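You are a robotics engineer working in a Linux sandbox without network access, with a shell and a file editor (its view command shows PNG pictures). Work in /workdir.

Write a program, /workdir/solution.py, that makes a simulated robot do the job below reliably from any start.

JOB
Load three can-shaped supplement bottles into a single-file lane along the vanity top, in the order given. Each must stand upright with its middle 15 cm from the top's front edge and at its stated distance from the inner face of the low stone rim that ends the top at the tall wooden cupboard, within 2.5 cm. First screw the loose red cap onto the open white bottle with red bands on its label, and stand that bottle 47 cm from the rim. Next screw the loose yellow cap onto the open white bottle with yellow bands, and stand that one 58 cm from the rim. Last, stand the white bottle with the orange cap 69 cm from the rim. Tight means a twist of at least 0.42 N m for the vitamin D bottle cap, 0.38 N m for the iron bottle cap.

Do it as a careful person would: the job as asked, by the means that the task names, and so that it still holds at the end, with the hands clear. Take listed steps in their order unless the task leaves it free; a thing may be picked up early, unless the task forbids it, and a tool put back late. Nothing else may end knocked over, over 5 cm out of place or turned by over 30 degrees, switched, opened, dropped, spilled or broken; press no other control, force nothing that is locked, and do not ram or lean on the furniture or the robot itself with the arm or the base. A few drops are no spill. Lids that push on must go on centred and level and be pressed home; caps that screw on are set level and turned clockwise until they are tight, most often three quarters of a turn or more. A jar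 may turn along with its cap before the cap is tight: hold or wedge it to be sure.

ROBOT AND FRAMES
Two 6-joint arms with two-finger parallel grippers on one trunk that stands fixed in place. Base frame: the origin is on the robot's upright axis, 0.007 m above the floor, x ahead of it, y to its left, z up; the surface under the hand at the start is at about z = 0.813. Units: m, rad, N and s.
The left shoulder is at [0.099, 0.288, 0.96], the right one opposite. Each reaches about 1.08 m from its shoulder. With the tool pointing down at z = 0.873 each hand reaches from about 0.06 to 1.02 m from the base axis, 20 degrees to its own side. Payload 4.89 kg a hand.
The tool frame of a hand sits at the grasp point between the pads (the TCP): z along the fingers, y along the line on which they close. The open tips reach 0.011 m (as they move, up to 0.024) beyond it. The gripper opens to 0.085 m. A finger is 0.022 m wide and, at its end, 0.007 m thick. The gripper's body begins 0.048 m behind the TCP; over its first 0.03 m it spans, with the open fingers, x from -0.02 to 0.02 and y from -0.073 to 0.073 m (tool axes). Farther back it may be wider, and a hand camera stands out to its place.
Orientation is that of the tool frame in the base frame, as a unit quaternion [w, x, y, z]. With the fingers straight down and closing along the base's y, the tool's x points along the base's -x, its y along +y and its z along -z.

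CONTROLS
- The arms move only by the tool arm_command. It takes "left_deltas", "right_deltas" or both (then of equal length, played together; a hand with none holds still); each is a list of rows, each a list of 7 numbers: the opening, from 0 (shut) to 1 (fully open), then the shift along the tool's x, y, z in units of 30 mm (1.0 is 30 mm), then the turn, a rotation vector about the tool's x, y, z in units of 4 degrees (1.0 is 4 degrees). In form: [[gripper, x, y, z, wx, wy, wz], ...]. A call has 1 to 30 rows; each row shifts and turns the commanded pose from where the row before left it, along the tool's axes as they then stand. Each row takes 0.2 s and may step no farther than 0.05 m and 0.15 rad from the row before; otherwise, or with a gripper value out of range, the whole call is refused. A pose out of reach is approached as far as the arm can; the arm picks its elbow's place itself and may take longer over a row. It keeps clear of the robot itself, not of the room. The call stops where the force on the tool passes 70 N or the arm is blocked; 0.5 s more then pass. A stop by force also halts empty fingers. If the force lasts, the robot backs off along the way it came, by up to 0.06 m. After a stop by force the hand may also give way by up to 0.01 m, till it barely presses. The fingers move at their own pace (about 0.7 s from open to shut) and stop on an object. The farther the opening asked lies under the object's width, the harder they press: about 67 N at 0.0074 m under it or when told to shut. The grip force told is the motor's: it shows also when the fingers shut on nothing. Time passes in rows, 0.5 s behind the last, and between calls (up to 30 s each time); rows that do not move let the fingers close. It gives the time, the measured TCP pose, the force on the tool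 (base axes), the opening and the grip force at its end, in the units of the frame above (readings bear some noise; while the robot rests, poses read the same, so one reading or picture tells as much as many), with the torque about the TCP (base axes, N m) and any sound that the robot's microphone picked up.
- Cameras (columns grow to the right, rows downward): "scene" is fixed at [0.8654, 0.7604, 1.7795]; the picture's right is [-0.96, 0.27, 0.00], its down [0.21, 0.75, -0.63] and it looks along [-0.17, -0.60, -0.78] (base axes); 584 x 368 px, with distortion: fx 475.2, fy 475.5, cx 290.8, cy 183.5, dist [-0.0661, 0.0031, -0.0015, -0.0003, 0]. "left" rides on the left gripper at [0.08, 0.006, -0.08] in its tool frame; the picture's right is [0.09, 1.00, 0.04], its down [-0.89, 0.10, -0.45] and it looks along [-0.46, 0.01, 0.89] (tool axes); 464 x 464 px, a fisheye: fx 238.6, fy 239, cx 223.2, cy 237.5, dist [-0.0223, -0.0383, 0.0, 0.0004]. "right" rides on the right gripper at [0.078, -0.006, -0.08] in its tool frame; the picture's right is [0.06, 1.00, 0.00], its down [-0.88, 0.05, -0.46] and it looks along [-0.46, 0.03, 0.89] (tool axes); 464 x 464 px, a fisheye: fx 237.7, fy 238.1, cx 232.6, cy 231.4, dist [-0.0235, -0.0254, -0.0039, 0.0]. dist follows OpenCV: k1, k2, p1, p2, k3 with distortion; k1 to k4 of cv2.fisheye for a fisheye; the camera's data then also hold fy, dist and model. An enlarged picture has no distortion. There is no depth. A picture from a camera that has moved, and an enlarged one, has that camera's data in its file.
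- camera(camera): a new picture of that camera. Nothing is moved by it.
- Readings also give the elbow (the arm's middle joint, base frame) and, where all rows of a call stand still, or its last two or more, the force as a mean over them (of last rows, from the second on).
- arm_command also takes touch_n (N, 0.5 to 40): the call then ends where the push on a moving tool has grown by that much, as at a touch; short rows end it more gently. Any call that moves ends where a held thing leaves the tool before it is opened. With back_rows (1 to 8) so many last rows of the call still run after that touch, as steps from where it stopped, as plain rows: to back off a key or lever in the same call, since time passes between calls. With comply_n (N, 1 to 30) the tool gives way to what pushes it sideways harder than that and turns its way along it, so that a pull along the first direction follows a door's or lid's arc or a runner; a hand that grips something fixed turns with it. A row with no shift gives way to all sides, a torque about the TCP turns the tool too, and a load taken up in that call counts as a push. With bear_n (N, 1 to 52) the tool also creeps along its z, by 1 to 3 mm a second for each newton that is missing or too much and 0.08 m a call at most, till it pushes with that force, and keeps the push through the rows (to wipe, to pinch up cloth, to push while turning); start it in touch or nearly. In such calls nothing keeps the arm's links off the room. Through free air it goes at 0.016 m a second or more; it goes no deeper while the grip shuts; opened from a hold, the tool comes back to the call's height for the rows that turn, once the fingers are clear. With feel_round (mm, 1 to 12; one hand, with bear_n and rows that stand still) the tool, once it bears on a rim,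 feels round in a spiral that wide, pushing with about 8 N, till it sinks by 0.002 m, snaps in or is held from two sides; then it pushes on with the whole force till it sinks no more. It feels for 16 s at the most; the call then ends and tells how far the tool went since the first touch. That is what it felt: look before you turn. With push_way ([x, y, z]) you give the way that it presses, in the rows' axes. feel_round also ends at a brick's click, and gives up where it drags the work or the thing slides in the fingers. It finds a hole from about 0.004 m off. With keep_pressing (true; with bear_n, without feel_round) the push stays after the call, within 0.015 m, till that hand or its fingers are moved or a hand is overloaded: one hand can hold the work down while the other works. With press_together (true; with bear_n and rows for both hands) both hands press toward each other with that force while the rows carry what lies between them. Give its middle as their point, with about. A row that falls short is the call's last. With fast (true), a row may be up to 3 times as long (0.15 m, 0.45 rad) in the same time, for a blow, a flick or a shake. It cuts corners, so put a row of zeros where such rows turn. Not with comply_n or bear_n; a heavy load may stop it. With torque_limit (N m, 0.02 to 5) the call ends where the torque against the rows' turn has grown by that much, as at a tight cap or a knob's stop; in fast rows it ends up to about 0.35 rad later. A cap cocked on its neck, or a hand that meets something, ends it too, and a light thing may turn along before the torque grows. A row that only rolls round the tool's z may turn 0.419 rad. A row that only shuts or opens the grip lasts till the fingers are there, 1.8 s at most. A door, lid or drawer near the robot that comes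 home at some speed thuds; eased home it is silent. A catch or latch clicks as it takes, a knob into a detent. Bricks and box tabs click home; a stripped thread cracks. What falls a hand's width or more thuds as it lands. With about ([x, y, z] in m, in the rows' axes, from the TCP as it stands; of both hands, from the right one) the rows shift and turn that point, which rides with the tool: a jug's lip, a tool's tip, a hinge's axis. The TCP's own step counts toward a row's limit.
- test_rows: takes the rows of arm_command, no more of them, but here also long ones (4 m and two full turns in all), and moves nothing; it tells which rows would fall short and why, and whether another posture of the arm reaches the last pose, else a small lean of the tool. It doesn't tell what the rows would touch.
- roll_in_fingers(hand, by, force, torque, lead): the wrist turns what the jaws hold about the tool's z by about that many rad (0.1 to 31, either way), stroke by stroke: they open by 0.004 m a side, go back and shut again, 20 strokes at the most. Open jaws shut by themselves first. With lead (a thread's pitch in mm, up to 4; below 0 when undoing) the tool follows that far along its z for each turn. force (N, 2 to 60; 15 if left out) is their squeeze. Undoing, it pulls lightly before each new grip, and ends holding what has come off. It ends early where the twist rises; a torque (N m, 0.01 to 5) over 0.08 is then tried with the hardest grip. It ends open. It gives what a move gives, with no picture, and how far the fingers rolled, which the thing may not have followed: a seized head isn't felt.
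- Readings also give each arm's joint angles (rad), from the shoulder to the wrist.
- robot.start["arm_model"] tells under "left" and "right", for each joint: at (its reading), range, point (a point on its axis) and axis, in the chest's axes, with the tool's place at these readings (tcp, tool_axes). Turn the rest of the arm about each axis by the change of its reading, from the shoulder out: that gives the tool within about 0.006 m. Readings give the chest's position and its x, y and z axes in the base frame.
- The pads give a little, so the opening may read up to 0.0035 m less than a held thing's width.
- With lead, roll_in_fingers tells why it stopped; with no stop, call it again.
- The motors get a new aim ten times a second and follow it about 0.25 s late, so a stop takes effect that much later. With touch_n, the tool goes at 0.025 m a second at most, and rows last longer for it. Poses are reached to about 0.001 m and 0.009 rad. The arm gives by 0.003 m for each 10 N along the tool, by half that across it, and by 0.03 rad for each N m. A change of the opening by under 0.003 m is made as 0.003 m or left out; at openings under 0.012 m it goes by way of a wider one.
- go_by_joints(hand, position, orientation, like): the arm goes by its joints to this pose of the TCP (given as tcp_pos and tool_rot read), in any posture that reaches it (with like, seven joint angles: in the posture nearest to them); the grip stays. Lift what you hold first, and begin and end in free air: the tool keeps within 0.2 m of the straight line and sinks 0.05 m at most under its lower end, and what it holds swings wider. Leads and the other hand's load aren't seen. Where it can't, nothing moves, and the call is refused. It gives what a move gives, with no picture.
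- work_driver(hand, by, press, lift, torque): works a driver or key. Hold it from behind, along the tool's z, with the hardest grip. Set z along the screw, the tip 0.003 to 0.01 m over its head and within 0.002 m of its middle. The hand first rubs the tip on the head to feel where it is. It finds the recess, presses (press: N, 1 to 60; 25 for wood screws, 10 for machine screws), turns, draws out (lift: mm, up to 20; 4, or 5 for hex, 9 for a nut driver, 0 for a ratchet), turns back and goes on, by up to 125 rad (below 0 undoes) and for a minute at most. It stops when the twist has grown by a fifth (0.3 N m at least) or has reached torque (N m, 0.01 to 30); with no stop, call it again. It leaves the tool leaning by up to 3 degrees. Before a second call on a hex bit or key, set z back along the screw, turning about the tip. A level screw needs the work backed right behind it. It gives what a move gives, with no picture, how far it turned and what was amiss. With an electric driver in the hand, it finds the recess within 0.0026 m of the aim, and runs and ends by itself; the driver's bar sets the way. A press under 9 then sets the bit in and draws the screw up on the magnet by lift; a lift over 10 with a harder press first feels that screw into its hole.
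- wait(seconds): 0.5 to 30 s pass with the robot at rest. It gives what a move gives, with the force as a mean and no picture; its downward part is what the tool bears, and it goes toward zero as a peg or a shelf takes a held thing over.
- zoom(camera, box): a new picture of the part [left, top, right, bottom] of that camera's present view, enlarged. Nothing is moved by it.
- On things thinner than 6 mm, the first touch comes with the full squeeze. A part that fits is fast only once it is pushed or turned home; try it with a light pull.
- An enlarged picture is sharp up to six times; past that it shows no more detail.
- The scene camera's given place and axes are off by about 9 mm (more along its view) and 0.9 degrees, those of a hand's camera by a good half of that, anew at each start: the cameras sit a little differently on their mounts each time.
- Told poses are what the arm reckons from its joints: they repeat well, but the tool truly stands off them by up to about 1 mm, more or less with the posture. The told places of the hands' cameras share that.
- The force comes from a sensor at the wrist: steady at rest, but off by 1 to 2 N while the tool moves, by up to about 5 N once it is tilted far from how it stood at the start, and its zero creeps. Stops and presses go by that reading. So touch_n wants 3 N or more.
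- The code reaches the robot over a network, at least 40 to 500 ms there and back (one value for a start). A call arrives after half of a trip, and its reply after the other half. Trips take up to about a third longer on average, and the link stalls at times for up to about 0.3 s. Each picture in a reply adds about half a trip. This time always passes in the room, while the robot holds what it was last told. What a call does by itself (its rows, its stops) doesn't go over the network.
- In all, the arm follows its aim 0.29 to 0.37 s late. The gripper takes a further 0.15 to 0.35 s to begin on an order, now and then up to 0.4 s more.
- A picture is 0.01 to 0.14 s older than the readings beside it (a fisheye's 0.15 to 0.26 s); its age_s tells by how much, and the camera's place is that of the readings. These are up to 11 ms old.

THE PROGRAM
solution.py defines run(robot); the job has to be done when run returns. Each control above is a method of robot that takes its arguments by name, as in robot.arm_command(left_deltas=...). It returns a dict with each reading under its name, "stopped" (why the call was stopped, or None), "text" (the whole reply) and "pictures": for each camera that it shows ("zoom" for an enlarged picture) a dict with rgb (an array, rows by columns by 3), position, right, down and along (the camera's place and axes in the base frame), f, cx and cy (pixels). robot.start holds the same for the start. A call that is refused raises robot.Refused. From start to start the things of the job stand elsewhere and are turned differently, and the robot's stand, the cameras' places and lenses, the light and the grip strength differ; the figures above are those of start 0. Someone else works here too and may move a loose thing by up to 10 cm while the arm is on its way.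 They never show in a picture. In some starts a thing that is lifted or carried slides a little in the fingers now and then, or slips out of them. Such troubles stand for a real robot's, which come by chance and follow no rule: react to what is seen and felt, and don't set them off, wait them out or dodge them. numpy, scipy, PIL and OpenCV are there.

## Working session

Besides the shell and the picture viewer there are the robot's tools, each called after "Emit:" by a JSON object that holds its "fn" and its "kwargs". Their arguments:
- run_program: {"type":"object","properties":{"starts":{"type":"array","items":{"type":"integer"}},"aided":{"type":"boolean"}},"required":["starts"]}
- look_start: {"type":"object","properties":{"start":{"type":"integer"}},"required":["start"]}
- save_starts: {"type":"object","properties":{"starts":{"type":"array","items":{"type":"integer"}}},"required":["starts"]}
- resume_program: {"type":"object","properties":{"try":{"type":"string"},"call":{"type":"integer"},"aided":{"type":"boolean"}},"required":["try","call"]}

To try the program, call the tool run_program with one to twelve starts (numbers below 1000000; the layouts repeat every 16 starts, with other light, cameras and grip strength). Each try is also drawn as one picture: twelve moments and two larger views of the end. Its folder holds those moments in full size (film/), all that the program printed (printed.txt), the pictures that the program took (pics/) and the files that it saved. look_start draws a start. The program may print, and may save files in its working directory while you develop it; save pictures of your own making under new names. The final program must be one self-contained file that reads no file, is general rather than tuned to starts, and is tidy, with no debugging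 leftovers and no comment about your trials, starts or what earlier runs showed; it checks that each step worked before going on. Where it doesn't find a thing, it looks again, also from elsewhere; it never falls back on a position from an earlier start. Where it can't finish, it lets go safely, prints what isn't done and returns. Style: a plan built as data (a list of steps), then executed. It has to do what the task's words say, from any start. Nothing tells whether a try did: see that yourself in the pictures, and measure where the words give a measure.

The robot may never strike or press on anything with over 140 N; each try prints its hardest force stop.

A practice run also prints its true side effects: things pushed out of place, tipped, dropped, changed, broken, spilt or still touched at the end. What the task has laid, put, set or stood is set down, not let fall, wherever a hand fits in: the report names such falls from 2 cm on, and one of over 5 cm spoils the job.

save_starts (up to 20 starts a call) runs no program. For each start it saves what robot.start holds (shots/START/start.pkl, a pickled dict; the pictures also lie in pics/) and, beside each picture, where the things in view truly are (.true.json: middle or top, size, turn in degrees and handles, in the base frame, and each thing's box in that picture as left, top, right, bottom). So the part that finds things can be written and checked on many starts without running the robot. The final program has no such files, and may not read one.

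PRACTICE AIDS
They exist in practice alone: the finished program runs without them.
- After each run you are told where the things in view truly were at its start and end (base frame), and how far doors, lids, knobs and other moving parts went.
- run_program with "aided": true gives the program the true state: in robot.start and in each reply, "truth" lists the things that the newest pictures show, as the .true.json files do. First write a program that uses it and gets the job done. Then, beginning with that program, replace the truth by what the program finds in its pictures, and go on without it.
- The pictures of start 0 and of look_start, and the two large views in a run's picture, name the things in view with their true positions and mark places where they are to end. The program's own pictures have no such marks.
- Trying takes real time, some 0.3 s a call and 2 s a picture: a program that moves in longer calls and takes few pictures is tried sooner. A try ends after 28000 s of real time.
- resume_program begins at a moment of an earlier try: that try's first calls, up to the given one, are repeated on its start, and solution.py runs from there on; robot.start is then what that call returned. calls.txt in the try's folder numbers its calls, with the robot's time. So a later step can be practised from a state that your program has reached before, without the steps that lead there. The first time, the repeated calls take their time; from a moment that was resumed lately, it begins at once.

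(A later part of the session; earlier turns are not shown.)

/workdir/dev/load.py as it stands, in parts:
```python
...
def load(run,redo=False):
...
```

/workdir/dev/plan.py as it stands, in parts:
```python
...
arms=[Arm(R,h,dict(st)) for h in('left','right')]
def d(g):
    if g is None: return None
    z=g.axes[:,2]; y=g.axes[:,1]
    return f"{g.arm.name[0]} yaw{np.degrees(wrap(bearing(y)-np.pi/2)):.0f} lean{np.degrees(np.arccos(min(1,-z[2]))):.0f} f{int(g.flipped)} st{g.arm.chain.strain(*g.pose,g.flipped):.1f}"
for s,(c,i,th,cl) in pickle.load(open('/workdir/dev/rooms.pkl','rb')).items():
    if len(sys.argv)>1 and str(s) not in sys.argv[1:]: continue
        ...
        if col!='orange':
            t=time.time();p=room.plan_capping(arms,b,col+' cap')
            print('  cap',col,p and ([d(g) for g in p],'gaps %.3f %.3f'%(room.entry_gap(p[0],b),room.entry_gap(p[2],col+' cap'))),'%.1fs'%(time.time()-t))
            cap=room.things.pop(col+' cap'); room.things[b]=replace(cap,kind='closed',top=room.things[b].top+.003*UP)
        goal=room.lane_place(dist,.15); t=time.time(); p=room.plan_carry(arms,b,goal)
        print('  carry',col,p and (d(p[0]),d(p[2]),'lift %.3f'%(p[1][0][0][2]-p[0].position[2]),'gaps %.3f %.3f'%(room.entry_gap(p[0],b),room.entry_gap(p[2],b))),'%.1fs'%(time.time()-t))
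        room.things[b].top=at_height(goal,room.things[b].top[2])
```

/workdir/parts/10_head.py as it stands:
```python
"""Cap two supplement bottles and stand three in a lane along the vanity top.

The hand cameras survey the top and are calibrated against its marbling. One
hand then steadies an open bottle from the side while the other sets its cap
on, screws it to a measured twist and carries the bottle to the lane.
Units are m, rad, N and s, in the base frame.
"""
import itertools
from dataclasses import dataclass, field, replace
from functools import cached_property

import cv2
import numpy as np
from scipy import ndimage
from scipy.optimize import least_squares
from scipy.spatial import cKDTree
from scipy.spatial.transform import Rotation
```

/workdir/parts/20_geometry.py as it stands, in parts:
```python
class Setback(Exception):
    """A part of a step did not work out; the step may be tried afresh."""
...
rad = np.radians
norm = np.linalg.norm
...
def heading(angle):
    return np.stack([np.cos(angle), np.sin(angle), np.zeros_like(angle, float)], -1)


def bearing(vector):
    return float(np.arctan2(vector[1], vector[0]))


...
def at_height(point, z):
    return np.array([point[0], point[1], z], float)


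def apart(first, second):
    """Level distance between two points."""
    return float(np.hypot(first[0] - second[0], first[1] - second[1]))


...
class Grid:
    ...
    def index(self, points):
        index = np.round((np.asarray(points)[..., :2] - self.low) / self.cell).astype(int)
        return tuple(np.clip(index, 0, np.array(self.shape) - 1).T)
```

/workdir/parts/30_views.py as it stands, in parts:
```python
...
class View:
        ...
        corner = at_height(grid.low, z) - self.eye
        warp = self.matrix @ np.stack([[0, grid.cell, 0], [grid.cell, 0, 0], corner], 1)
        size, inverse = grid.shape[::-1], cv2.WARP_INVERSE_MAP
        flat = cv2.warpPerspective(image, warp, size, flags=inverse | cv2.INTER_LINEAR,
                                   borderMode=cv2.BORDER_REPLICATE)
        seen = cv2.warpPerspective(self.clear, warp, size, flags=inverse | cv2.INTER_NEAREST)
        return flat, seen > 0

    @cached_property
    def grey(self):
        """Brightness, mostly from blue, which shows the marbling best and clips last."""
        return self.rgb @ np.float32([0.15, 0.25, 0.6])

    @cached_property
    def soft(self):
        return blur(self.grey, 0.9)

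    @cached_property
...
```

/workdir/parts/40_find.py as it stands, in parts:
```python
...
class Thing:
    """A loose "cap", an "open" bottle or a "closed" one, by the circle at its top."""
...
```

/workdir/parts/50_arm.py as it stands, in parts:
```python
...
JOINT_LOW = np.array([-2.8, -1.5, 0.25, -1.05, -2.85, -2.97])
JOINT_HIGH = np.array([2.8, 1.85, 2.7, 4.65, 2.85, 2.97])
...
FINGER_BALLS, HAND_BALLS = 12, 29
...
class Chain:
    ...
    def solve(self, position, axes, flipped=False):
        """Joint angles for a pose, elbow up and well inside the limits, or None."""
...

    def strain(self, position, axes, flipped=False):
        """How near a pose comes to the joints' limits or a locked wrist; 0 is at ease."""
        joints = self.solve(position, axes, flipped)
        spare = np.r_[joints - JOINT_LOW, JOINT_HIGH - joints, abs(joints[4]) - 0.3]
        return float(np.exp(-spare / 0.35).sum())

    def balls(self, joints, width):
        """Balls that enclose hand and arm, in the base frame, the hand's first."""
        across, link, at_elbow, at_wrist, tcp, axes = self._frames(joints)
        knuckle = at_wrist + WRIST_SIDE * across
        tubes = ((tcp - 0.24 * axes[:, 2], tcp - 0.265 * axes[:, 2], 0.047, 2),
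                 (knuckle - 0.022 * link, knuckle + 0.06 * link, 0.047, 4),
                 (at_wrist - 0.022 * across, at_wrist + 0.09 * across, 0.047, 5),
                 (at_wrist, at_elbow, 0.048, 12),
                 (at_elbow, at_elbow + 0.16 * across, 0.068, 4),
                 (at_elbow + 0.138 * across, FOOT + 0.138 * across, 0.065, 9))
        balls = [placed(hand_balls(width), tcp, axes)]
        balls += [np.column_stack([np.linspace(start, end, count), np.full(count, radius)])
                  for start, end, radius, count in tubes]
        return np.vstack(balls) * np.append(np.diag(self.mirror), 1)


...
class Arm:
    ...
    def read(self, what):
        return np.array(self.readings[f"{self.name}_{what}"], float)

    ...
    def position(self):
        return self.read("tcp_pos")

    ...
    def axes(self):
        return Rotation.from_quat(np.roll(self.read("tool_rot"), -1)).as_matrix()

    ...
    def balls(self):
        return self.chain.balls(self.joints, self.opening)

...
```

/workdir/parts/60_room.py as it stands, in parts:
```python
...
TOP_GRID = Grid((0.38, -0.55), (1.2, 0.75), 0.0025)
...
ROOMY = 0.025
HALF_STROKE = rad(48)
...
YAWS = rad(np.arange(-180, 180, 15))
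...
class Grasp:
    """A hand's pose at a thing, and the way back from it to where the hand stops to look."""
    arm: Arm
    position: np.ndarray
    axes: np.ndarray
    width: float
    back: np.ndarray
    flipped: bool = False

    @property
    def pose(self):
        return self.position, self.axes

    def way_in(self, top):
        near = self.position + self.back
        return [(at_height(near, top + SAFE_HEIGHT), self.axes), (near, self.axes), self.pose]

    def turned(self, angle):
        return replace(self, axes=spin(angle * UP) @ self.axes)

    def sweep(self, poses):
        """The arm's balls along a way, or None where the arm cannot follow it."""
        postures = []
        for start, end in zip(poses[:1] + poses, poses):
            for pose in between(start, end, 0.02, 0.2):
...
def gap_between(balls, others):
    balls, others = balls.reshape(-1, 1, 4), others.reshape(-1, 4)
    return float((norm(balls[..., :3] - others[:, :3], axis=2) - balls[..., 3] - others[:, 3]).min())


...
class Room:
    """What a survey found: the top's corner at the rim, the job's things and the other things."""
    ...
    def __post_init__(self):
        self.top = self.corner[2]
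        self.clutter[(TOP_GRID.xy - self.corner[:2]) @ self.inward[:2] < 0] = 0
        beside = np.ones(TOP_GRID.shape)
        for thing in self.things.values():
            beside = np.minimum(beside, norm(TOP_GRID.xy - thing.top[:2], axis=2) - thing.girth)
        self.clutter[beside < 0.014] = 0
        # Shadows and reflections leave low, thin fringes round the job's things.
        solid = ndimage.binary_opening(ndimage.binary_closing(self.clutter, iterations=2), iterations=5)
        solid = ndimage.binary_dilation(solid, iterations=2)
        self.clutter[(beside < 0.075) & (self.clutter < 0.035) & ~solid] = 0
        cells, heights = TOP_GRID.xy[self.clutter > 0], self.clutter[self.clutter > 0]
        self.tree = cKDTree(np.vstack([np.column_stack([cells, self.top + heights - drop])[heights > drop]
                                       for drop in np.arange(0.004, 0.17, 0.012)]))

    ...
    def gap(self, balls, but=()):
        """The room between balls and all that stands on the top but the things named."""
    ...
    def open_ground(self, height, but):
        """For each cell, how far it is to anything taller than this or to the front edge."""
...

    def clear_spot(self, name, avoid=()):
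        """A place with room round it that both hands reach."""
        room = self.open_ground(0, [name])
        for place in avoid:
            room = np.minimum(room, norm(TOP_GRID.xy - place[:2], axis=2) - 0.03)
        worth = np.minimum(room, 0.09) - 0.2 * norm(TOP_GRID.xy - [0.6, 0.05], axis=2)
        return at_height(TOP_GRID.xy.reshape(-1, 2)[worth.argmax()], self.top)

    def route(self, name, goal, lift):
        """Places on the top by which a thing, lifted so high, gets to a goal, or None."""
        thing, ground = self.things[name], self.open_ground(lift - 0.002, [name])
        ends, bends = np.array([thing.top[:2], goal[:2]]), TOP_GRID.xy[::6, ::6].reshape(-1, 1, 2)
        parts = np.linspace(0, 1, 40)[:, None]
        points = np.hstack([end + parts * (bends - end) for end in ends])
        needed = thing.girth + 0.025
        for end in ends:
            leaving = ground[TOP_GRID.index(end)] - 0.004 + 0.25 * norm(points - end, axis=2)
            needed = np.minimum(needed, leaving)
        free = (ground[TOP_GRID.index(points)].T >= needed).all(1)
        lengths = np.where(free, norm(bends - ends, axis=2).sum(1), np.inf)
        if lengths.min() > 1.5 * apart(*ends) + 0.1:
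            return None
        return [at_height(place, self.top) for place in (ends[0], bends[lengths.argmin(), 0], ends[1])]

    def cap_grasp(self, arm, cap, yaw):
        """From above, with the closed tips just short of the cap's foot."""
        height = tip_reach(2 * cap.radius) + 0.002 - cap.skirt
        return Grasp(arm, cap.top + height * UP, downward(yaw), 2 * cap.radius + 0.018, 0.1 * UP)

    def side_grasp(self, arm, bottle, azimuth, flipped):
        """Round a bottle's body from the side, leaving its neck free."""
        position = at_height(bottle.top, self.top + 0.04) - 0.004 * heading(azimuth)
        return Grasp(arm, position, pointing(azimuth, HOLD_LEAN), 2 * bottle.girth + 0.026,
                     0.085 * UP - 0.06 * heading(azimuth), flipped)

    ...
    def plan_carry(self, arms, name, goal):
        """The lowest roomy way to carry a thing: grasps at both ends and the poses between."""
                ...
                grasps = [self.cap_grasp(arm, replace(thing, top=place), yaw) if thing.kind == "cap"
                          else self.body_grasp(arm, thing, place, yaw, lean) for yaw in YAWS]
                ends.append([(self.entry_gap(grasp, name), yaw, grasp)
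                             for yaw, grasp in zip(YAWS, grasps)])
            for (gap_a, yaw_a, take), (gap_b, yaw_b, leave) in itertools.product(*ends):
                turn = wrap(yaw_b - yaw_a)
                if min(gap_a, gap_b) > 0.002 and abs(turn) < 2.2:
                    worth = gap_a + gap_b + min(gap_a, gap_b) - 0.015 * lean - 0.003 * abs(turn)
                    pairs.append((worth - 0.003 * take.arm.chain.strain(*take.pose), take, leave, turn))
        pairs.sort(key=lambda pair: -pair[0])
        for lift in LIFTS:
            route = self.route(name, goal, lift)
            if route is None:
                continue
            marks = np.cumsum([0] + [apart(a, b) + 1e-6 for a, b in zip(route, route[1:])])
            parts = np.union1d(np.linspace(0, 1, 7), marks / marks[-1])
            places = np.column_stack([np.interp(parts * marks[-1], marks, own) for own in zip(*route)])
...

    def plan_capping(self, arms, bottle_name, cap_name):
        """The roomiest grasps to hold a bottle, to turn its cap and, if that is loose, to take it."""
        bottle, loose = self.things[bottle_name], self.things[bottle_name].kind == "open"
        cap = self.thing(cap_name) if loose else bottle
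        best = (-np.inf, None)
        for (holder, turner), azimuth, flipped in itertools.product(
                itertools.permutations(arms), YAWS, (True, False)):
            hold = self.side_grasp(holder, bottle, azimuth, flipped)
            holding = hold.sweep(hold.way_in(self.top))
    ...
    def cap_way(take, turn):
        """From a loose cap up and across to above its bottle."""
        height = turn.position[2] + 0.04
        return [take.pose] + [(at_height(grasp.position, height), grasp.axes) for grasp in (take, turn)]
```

```bash
cd /workdir && cat > /tmp/t.py <<'E'
src=open('/workdir/dev/plan.py').read(); exec(src[:src.index('for s,')])
Rm=pickle.load(open('/workdir/dev/rooms.pkl','rb'))
for s,col in ((9,'yellow'),(14,'yellow'),(9,'red'),(32,'red')):
  c,i,th,cl=Rm[s]; room=Room(c,i,{k:Thing(**t) for k,t in th.items()},cl)
  if col=='yellow': room.things.pop('red bottle'); room.things.pop('red cap')
  n=col+' bottle'; b=room.things[n]; cap=room.things[col+' cap']
  for (h,t),fl in itertools.product([arms[::-1]],(True,False)):
    for az in rad(np.arange(0,180,7.5)):
        hold=room.side_grasp(h,b,az,fl); H=hold.sweep(hold.way_in(room.top))
        if H is None or (H[-1,HAND_BALLS:]@[0,0,1,-1]).min()<room.top: continue
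        turn=room.cap_grasp(t,replace(cap,top=b.top),az+np.pi+HALF_STROKE); Tn=turn.sweep(turn.way_in(room.top)+[turn.turned(-2*HALF_STROKE).pose])
        print(s,col,h.name,fl,round(np.degrees(az)),'gap %.3f'%(room.gap(H,[n])),np.round(h.chain.solve(*hold.pose,fl),1), None if Tn is None else np.round([room.gap(Tn,[n]),gap_between(Tn,H[-1,HAND_BALLS:])],3))
E
python /tmp/t.py
```

```text
9 yellow right True 7 gap 0.007 [ 1.   1.3  0.4 -0.2 -2.4  0.3] None
9 yellow right True 15 gap 0.012 [ 1.   1.2  0.7 -0.  -2.3  0.2] None
9 yellow right True 22 gap 0.017 [ 0.9  1.1  0.8  0.1 -2.1  0.1] None
9 yellow right True 30 gap 0.022 [ 0.9  1.   1.   0.2 -1.9  0.1] None
9 yellow right True 38 gap 0.027 [ 0.9  1.   1.   0.2 -1.8  0. ] None
9 yellow right True 45 gap 0.032 [ 0.8  1.   1.1  0.3 -1.6  0. ] None
9 yellow right True 53 gap 0.037 [ 0.8  1.   1.1  0.3 -1.4 -0. ] None
9 yellow right True 60 gap 0.037 [ 0.7  1.   1.1  0.3 -1.2 -0.1] None
9 yellow right True 68 gap 0.032 [ 0.7  1.   1.1  0.2 -1.1 -0.1] [0.022 0.107]
9 yellow right True 75 gap 0.028 [ 0.6  1.   1.   0.2 -0.9 -0.2] [0.023 0.108]
9 yellow right True 82 gap 0.023 [ 0.6  1.1  0.9  0.1 -0.8 -0.2] [0.019 0.109]
9 yellow right True 90 gap 0.018 [ 0.6  1.2  0.7 -0.1 -0.6 -0.3] [0.016 0.11 ]
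9 yellow right True 98 gap 0.013 [ 0.6  1.4  0.3 -0.4 -0.5 -0.5] [0.014 0.112]
14 yellow right True 60 gap 0.010 [ 0.9  1.4  0.3 -0.2 -1.4 -0. ] None
9 red right True 0 gap 0.011 [ 1.   1.1  0.8 -0.  -2.5  0.3] None
9 red right True 7 gap 0.014 [ 0.9  1.   1.   0.1 -2.3  0.2] None
9 red right True 15 gap 0.015 [ 0.9  1.   1.1  0.2 -2.2  0.2] None
9 red right True 22 gap 0.017 [ 0.8  0.9  1.2  0.3 -2.   0.1] None
9 red right True 30 gap 0.020 [ 0.8  0.9  1.3  0.4 -1.8  0.1] None
9 red right True 38 gap 0.024 [ 0.8  0.8  1.4  0.4 -1.7  0. ] None
9 red right True 45 gap 0.028 [ 0.7  0.8  1.4  0.4 -1.5 -0. ] None
9 red right True 53 gap 0.034 [ 0.6  0.8  1.4  0.4 -1.3 -0.1] None
9 red right True 60 gap 0.039 [ 0.6  0.8  1.4  0.4 -1.1 -0.1] [0.019 0.107]
9 red right True 68 gap 0.044 [ 0.6  0.9  1.3  0.3 -1.  -0.2] [0.02  0.108]
9 red right True 75 gap 0.050 [ 0.5  0.9  1.3  0.3 -0.8 -0.2] [0.022 0.109]
9 red right True 82 gap 0.054 [ 0.5  1.   1.1  0.2 -0.7 -0.3] [0.025 0.111]
9 red right True 90 gap 0.049 [ 0.5  1.   1.  -0.  -0.5 -0.4] [0.029 0.113]
9 red right True 98 gap 0.043 [ 0.4  1.2  0.8 -0.3 -0.4 -0.6] [0.027 0.116]
9 red right False 128 gap 0.014 [0.4 1.2 0.8 1.2 0.3 0.8] [0.019 0.122]
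32 red right True 22 gap -0.018 [ 0.9  1.3  0.5 -0.1 -2.   0.1] None
32 red right True 30 gap -0.008 [ 0.8  1.2  0.7  0.  -1.9  0.1] None
32 red right True 38 gap 0.004 [ 0.8  1.2  0.7  0.1 -1.7  0. ] None
32 red right True 45 gap 0.015 [ 0.8  1.1  0.8  0.1 -1.5 -0. ] None
32 red right True 53 gap 0.023 [ 0.7  1.1  0.8  0.1 -1.4 -0. ] None
32 red right True 60 gap 0.019 [ 0.7  1.1  0.8  0.1 -1.2 -0.1] None
32 red right True 68 gap 0.018 [ 0.6  1.2  0.7  0.  -1.  -0.1] [0.06  0.108]
32 red right True 75 gap 0.017 [ 0.6  1.2  0.6 -0.1 -0.9 -0.2] [0.06  0.108]
32 red right True 82 gap 0.017 [ 0.6  1.4  0.3 -0.2 -0.7 -0.3] [0.061 0.11 ]
```

```bash
cd /workdir && cat > /tmp/t.py <<'E'
src=open('/workdir/dev/plan.py').read(); exec(src[:src.index('for s,')])
Rm=pickle.load(open('/workdir/dev/rooms.pkl','rb'))
for s,col in ((9,'yellow'),(9,'red'),(32,'red')):
  c,i,th,cl=Rm[s]; room=Room(c,i,{k:Thing(**t) for k,t in th.items()},cl)
  if col=='yellow': room.things.pop('red bottle'); room.things.pop('red cap')
  n=col+' bottle'; b=room.things[n]; cap=room.things[col+' cap']; t,h=arms; az=rad(75)
  hold=room.side_grasp(h,b,az,True); H=hold.sweep(hold.way_in(room.top))
  turn=room.cap_grasp(t,replace(cap,top=b.top),az+np.pi+HALF_STROKE)
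  Tn=turn.sweep(turn.way_in(room.top)).reshape(-1,4); dd,ii=room.tree.query(Tn[:,:3]); k=(dd-Tn[:,3]).argmin(); print(room.tree.data[ii[k]]-[0,0,room.top],b.top)
  for sw in (0,-60,60,-120):
    take=room.cap_grasp(t,cap,az+np.pi+HALF_STROKE+rad(sw)); F=take.sweep(room.cap_way(take,turn))
    print(s,col,sw,F is not None and (round(room.gap(F,[col+' cap']),3),np.round([gap_between(f,H[-1]) for f in F],2)))
E
python /tmp/t.py
```

```text
[0.6125 0.3675 0.068 ] [0.60011021 0.32963572 0.90413868]
9 yellow 0 (0.036, array([-0.01,  0.  ,  0.02,  0.04,  0.03,  0.03,  0.03,  0.03,  0.03,  0.03,  0.03,  0.03,  0.03,  0.01, -0.  , -0.01, -0.01,  0.01,  0.02]))
9 yellow -60 (0.036, array([-0.01,  0.  ,  0.02,  0.04,  0.05,  0.05,  0.06,  0.05,  0.05,  0.05,  0.04,  0.02,  0.01,  0.  , -0.  , -0.01, -0.  ,  0.01,  0.02]))
9 yellow 60 (0.036, array([-0.01,  0.  ,  0.02,  0.02,  0.02,  0.02,  0.02,  0.02,  0.02,  0.04,  0.04,  0.04,  0.04,  0.03,  0.01, -0.01, -0.01,  0.  ,  0.02]))
9 yellow -120 (0.035, array([-0.01,  0.  ,  0.02,  0.04,  0.05,  0.06,  0.06,  0.05,  0.05,  0.05,  0.04,  0.03,  0.01,  0.  , -0.  , -0.  ,  0.  ,  0.01,  0.02]))
[0.63  0.355 0.036] [0.60240245 0.23969351 0.89613687]
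9 red 0 (0.025, array([-0.01,  0.  ,  0.02,  0.03,  0.02,  0.02,  0.02,  0.02,  0.02,  0.02,  0.02,  0.02,  0.03,  0.01, -0.  , -0.01, -0.01,  0.  ,  0.02]))
9 red -60 (0.008, array([-0.01,  0.  ,  0.02,  0.03,  0.04,  0.04,  0.04,  0.04,  0.03,  0.03,  0.03,  0.02,  0.01, -0.  , -0.01, -0.01, -0.01,  0.01,  0.02]))
9 red 60 (0.029, array([-0.01,  0.  ,  0.01,  0.  ,  0.  ,  0.  ,  0.  , -0.  ,  0.01,  0.02,  0.03,  0.03,  0.03,  0.03,  0.01, -0.01, -0.01, -0.  ,  0.02]))
9 red -120 (0.029, array([-0.01,  0.  ,  0.02,  0.03,  0.04,  0.04,  0.05,  0.04,  0.03,  0.03,  0.03,  0.02,  0.01, -0.  , -0.01, -0.01,  0.  ,  0.01,  0.02]))
[0.775  0.3825 0.016 ] [0.67054299 0.34556636 0.89252228]
32 red 0 (0.034, array([-0.03, -0.02, -0.  , -0.02, -0.03, -0.03, -0.03, -0.02, -0.02, -0.02, -0.01,  0.01,  0.  , -0.01, -0.02, -0.01,  0.  ,  0.02]))
32 red -60 (0.035, array([-0.03, -0.02, -0.01, -0.01, -0.01, -0.01, -0.01, -0.01,  0.  ,  0.01,  0.01,  0.  , -0.01, -0.02, -0.02, -0.01,  0.01,  0.02]))
32 red 60 (0.034, array([-0.03, -0.03, -0.04, -0.04, -0.05, -0.05, -0.05, -0.03, -0.01,  0.  , -0.  ,  0.  ,  0.01,  0.  , -0.02, -0.02, -0.  ,  0.02]))
32 red -120 (0.035, array([-0.03, -0.02, -0.  , -0.01, -0.01, -0.01, -0.01, -0.01, -0.01, -0.  ,  0.  , -0.01, -0.02, -0.02, -0.01, -0.  ,  0.01,  0.02]))
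```

```bash
cd /workdir && python - <<'E'
s=open('parts/60_room.py').read()
s=s.replace("self.clutter[(beside < 0.075) & (self.clutter < 0.035) & ~solid] = 0","self.clutter[(beside < np.where(self.clutter < 0.04, 0.075, 0.022)) & ~solid] = 0")
a=s.index("    def clear_spot("); b=s.index("    def route(")
s=s[:a]+'''    def clear_spot(self, name, suits):
        """The nearest free place for a thing such that the room, with it there, suits."""
        thing, trial = self.things[name], copy.copy(self)
        free = (self.open_ground(0, [name]) > 0.055) & (abs(TOP_GRID.xy - [0.6, 0.15]) < [0.22, 0.4]).all(2)
        for spot in sorted(TOP_GRID.xy[::16, ::16][free[::16, ::16]], key=lambda xy: apart(xy, thing.top)):
            trial.things = {**self.things, name: replace(thing, top=at_height(spot, thing.top[2]))}
            if suits(trial):
                return at_height(spot, self.top)
        raise Setback(f"there is no free place for the {name}")

'''+s[b:]
a=s.index("    def plan_capping(")
s=s[:a]+'''    def plan_capping(self, arms, name, cap_name=None, least=0.004):
        """The roomiest grasps to hold a bottle, to turn a cap on it and to take the cap named."""
        bottle, plans = self.things[name], []
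        cap = self.thing(cap_name) if cap_name else replace(bottle, radius=bottle.girth - 0.002, skirt=0.012)
        for (holder, turner), azimuth, flipped in itertools.product(
                itertools.permutations(arms), YAWS, (True, False)):
            hold = self.side_grasp(holder, bottle, azimuth, flipped)
            holding = hold.sweep(hold.way_in(self.top))
            gaps = [self.gap(holding, [name])]
            if gaps[0] < least or (holding[-1, HAND_BALLS:] @ [0, 0, 1, -1]).min() < self.top + 0.02:
                continue
            turn = self.cap_grasp(turner, replace(cap, top=bottle.top), azimuth + np.pi + HALF_STROKE)
            stroke_end = turn.turned(-2 * HALF_STROKE)
            turning = turn.sweep(turn.way_in(self.top) + [stroke_end.pose])
            if turning is None:
                continue
            gaps += [self.gap(turning, [name]),
                     gap_between(turning, holding[-1, HAND_BALLS:]) - 0.02,
                     gap_between(turning[:, HAND_BALLS:], holding[-1]) - 0.02,
                     0.03 - 0.015 * max(hold.strain, turn.strain, stroke_end.strain)]
            if not cap_name:
                plans.append((gaps, 0, hold, turn, None))
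                continue
            for swing in rad([0, -30, 30, -60, 60, -90, 90, -120]):
                take = self.cap_grasp(turner, cap, azimuth + np.pi + HALF_STROKE + swing)
                fetching = take.sweep(take.way_in(self.top) + cap_way(hold, turn, take))
                if fetching is not None:
                    more = [self.gap(fetching, [cap_name]) + 0.003, gap_between(fetching, holding[-1]) - 0.005]
                    plans.append((gaps + more, abs(swing), hold, turn, take))

        def worth(plan):
            gaps = np.minimum(plan[0], ROOMY)
            return gaps.min() + gaps.sum() / 2 + 0.1 * min(plan[0][0], 0.06) - 0.001 * plan[1]

        plans = [plan for plan in plans if min(plan[0]) > least]
        return max(plans, key=worth)[2:] if plans else None


def cap_way(hold, turn, take):
    """From a loose cap up and across to above its bottle, round the camera of the holding hand."""
    height, ahead = turn.position[2] + 0.035, heading(bearing(hold.axes[:, 2]))
    fetch = at_height(take.position - turn.position, 0)
    beside = fetch * min(0.07 / norm(fetch), 1)
    beside += ahead * max(0.02 - beside @ ahead, 0)
    return [(at_height(take.position, height), take.axes),
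            (at_height(turn.position + beside, height), turn.axes),
            (at_height(turn.position, height), turn.axes)]
'''
s=s.replace('''    def way_in(self, top):''','''    @property
    def strain(self):
        """How near the pose comes to the joints' limits or a locked wrist; 0 is at ease."""
        joints = self.arm.chain.solve(*self.pose, self.flipped)
        spare = np.r_[joints - JOINT_LOW, JOINT_HIGH - joints, abs(joints[4]) - 0.3]
        return float(np.exp(-spare / 0.35).sum())

    def way_in(self, top):''')
s=s.replace("@property\n    def strain","@cached_property\n    def strain")
s=s.replace("worth - 0.003 * take.arm.chain.strain(*take.pose)","worth - 0.004 * (take.strain + leave.strain)")
open('parts/60_room.py','w').write(s)
s=open('parts/50_arm.py').read()
a=s.index('    def strain('); b=s.index('    def balls(self, joints, width):')
open('parts/50_arm.py','w').write(s[:a]+s[b:])
s=open('parts/10_head.py').read()
open('parts/10_head.py','w').write(s.replace("import itertools","import copy\nimport itertools"))
s=open('dev/plan.py').read()
s=s.replace("g.arm.chain.strain(*g.pose,g.flipped)","g.strain").replace("            t=time.time();p=room.plan_capping","""            t=time.time()
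            for nm,cn in((b,None),(col+' cap',col+' cap')):
                if not room.plan_capping(arms,b,cn):
                    sp=room.clear_spot(nm,lambda r:r.plan_capping(arms,b,cn,.012)); print('  shift',nm,np.round(sp,2),room.plan_carry(arms,nm,sp) is not None); room.things[nm].top[:2]=sp[:2]
            p=room.plan_capping""")
open('dev/plan.py','w').write(s)
E
python dev/plan.py
```

```text
start 5 {'yellow bottle': [0.57, 0.03], 'red bottle': [0.57, 0.12], 'orange bottle': [0.92, -0.12], 'yellow cap': [0.69, 0.21], 'red cap': [0.7, 0.08]}
  cap red (['l yaw75 lean77 f0 st0.8', 'r yaw123 lean0 f0 st0.2', 'r yaw123 lean0 f0 st0.3'], 'gaps 0.025 0.025') 1.6s
  carry red ('r yaw75 lean0 f0 st0.2', 'r yaw75 lean0 f0 st0.2', 'lift 0.030', 'gaps 0.025 0.025') 1.7s
  cap yellow (['r yaw-120 lean77 f1 st0.4', 'l yaw-72 lean0 f0 st0.1', 'l yaw-102 lean0 f0 st0.2'], 'gaps 0.025 0.025') 2.1s
  carry yellow ('r yaw30 lean0 f0 st0.1', 'r yaw30 lean0 f0 st0.2', 'lift 0.015', 'gaps 0.025 0.025') 1.2s
  carry orange ('r yaw-135 lean20 f0 st0.6', 'r yaw-120 lean20 f0 st0.4', 'lift 0.030', 'gaps 0.017 0.025') 0.9s
start 32 {'red bottle': [0.67, 0.35], 'orange bottle': [1.0, -0.03], 'yellow bottle': [0.53, 0.37], 'yellow cap': [0.73, 0.27], 'red cap': [0.73, 0.14]}
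  shift red cap [0.62 0.41 0.81] True
  cap red (['r yaw-105 lean77 f1 st0.8', 'l yaw-57 lean0 f0 st0.2', 'l yaw-87 lean0 f0 st0.2'], 'gaps 0.017 0.012') 14.3s
  carry red ('l yaw75 lean20 f0 st0.2', 'l yaw75 lean20 f0 st0.4', 'lift 0.015', 'gaps 0.025 0.025') 1.2s
  cap yellow (['r yaw-90 lean77 f1 st0.7', 'l yaw-42 lean0 f0 st0.3', 'l yaw-42 lean0 f0 st0.2'], 'gaps 0.025 0.025') 1.1s
  carry yellow ('l yaw-30 lean0 f0 st0.3', 'l yaw-30 lean0 f0 st0.2', 'lift 0.015', 'gaps 0.025 0.025') 1.3s
  carry orange ('r yaw-180 lean32 f0 st1.8', 'r yaw165 lean32 f0 st0.4', 'lift 0.045', 'gaps 0.010 0.025') 0.8s
start 2 {'yellow bottle': [0.62, 0.14], 'red bottle': [0.59, 0.01], 'orange bottle': [0.97, -0.21], 'yellow cap': [0.75, 0.12], 'red cap': [0.75, 0.02]}
  cap red (['r yaw-120 lean77 f1 st0.4', 'l yaw-72 lean0 f0 st0.1', 'l yaw-42 lean0 f0 st0.2'], 'gaps 0.025 0.025') 1.8s
  carry red ('r yaw15 lean0 f0 st0.1', 'r yaw15 lean0 f0 st0.2', 'lift 0.015', 'gaps 0.025 0.025') 1.1s
  cap yellow (['r yaw-120 lean77 f1 st0.3', 'l yaw-72 lean0 f0 st0.1', 'l yaw-72 lean0 f0 st0.2'], 'gaps 0.025 0.025') 1.8s
  carry yellow ('r yaw30 lean0 f0 st0.2', 'r yaw30 lean0 f0 st0.2', 'lift 0.015', 'gaps 0.025 0.025') 1.0s
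  carry orange ('r yaw-165 lean20 f0 st1.3', 'r yaw-120 lean20 f0 st0.3', 'lift 0.045', 'gaps 0.021 0.023') 0.8s
start 14 {'yellow bottle': [0.57, 0.48], 'orange bottle': [0.99, 0.02], 'red bottle': [0.57, -0.05], 'yellow cap': [0.72, 0.32], 'red cap': [0.74, 0.2]}
  cap red (['r yaw-135 lean77 f1 st0.4', 'l yaw-87 lean0 f0 st0.1', 'l yaw-87 lean0 f0 st0.2'], 'gaps 0.025 0.025') 1.9s
  carry red ('r yaw15 lean0 f0 st0.2', 'r yaw15 lean0 f0 st0.1', 'lift 0.015', 'gaps 0.025 0.025') 1.2s
  shift yellow bottle [0.58 0.41 0.82] True
  cap yellow (['r yaw-105 lean77 f1 st0.6', 'l yaw-57 lean0 f0 st0.2', 'l yaw-57 lean0 f0 st0.2'], 'gaps 0.025 0.025') 2.3s
  carry yellow ('l yaw-30 lean0 f0 st0.2', 'l yaw-30 lean0 f0 st0.2', 'lift 0.015', 'gaps 0.025 0.025') 0.9s
  carry orange ('l yaw-180 lean44 f0 st1.4', 'l yaw-180 lean44 f0 st0.9', 'lift 0.030', 'gaps 0.025 0.023') 0.8s
start 9 {'red bottle': [0.6, 0.24], 'yellow bottle': [0.6, 0.33], 'orange bottle': [0.92, -0.2], 'yellow cap': [0.73, 0.14], 'red cap': [0.72, 0.04]}
  cap red (['r yaw-120 lean77 f1 st0.2', 'l yaw-72 lean0 f0 st0.2', 'l yaw-42 lean0 f0 st0.2'], 'gaps 0.025 0.025') 1.5s
  carry red ('r yaw60 lean0 f0 st0.4', 'r yaw60 lean0 f0 st0.2', 'lift 0.015', 'gaps 0.025 0.025') 1.2s
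  shift yellow cap [0.78 0.13 0.82] True
  cap yellow (['r yaw-105 lean77 f1 st0.4', 'l yaw-57 lean0 f0 st0.2', 'l yaw-57 lean0 f0 st0.2'], 'gaps 0.025 0.022') 3.8s
  carry yellow ('l yaw-45 lean0 f0 st0.2', 'l yaw-45 lean0 f0 st0.3', 'lift 0.015', 'gaps 0.025 0.025') 1.2s
  carry orange ('r yaw-105 lean20 f0 st0.4', 'r yaw-60 lean20 f0 st0.2', 'lift 0.045', 'gaps 0.025 0.023') 1.0s
```

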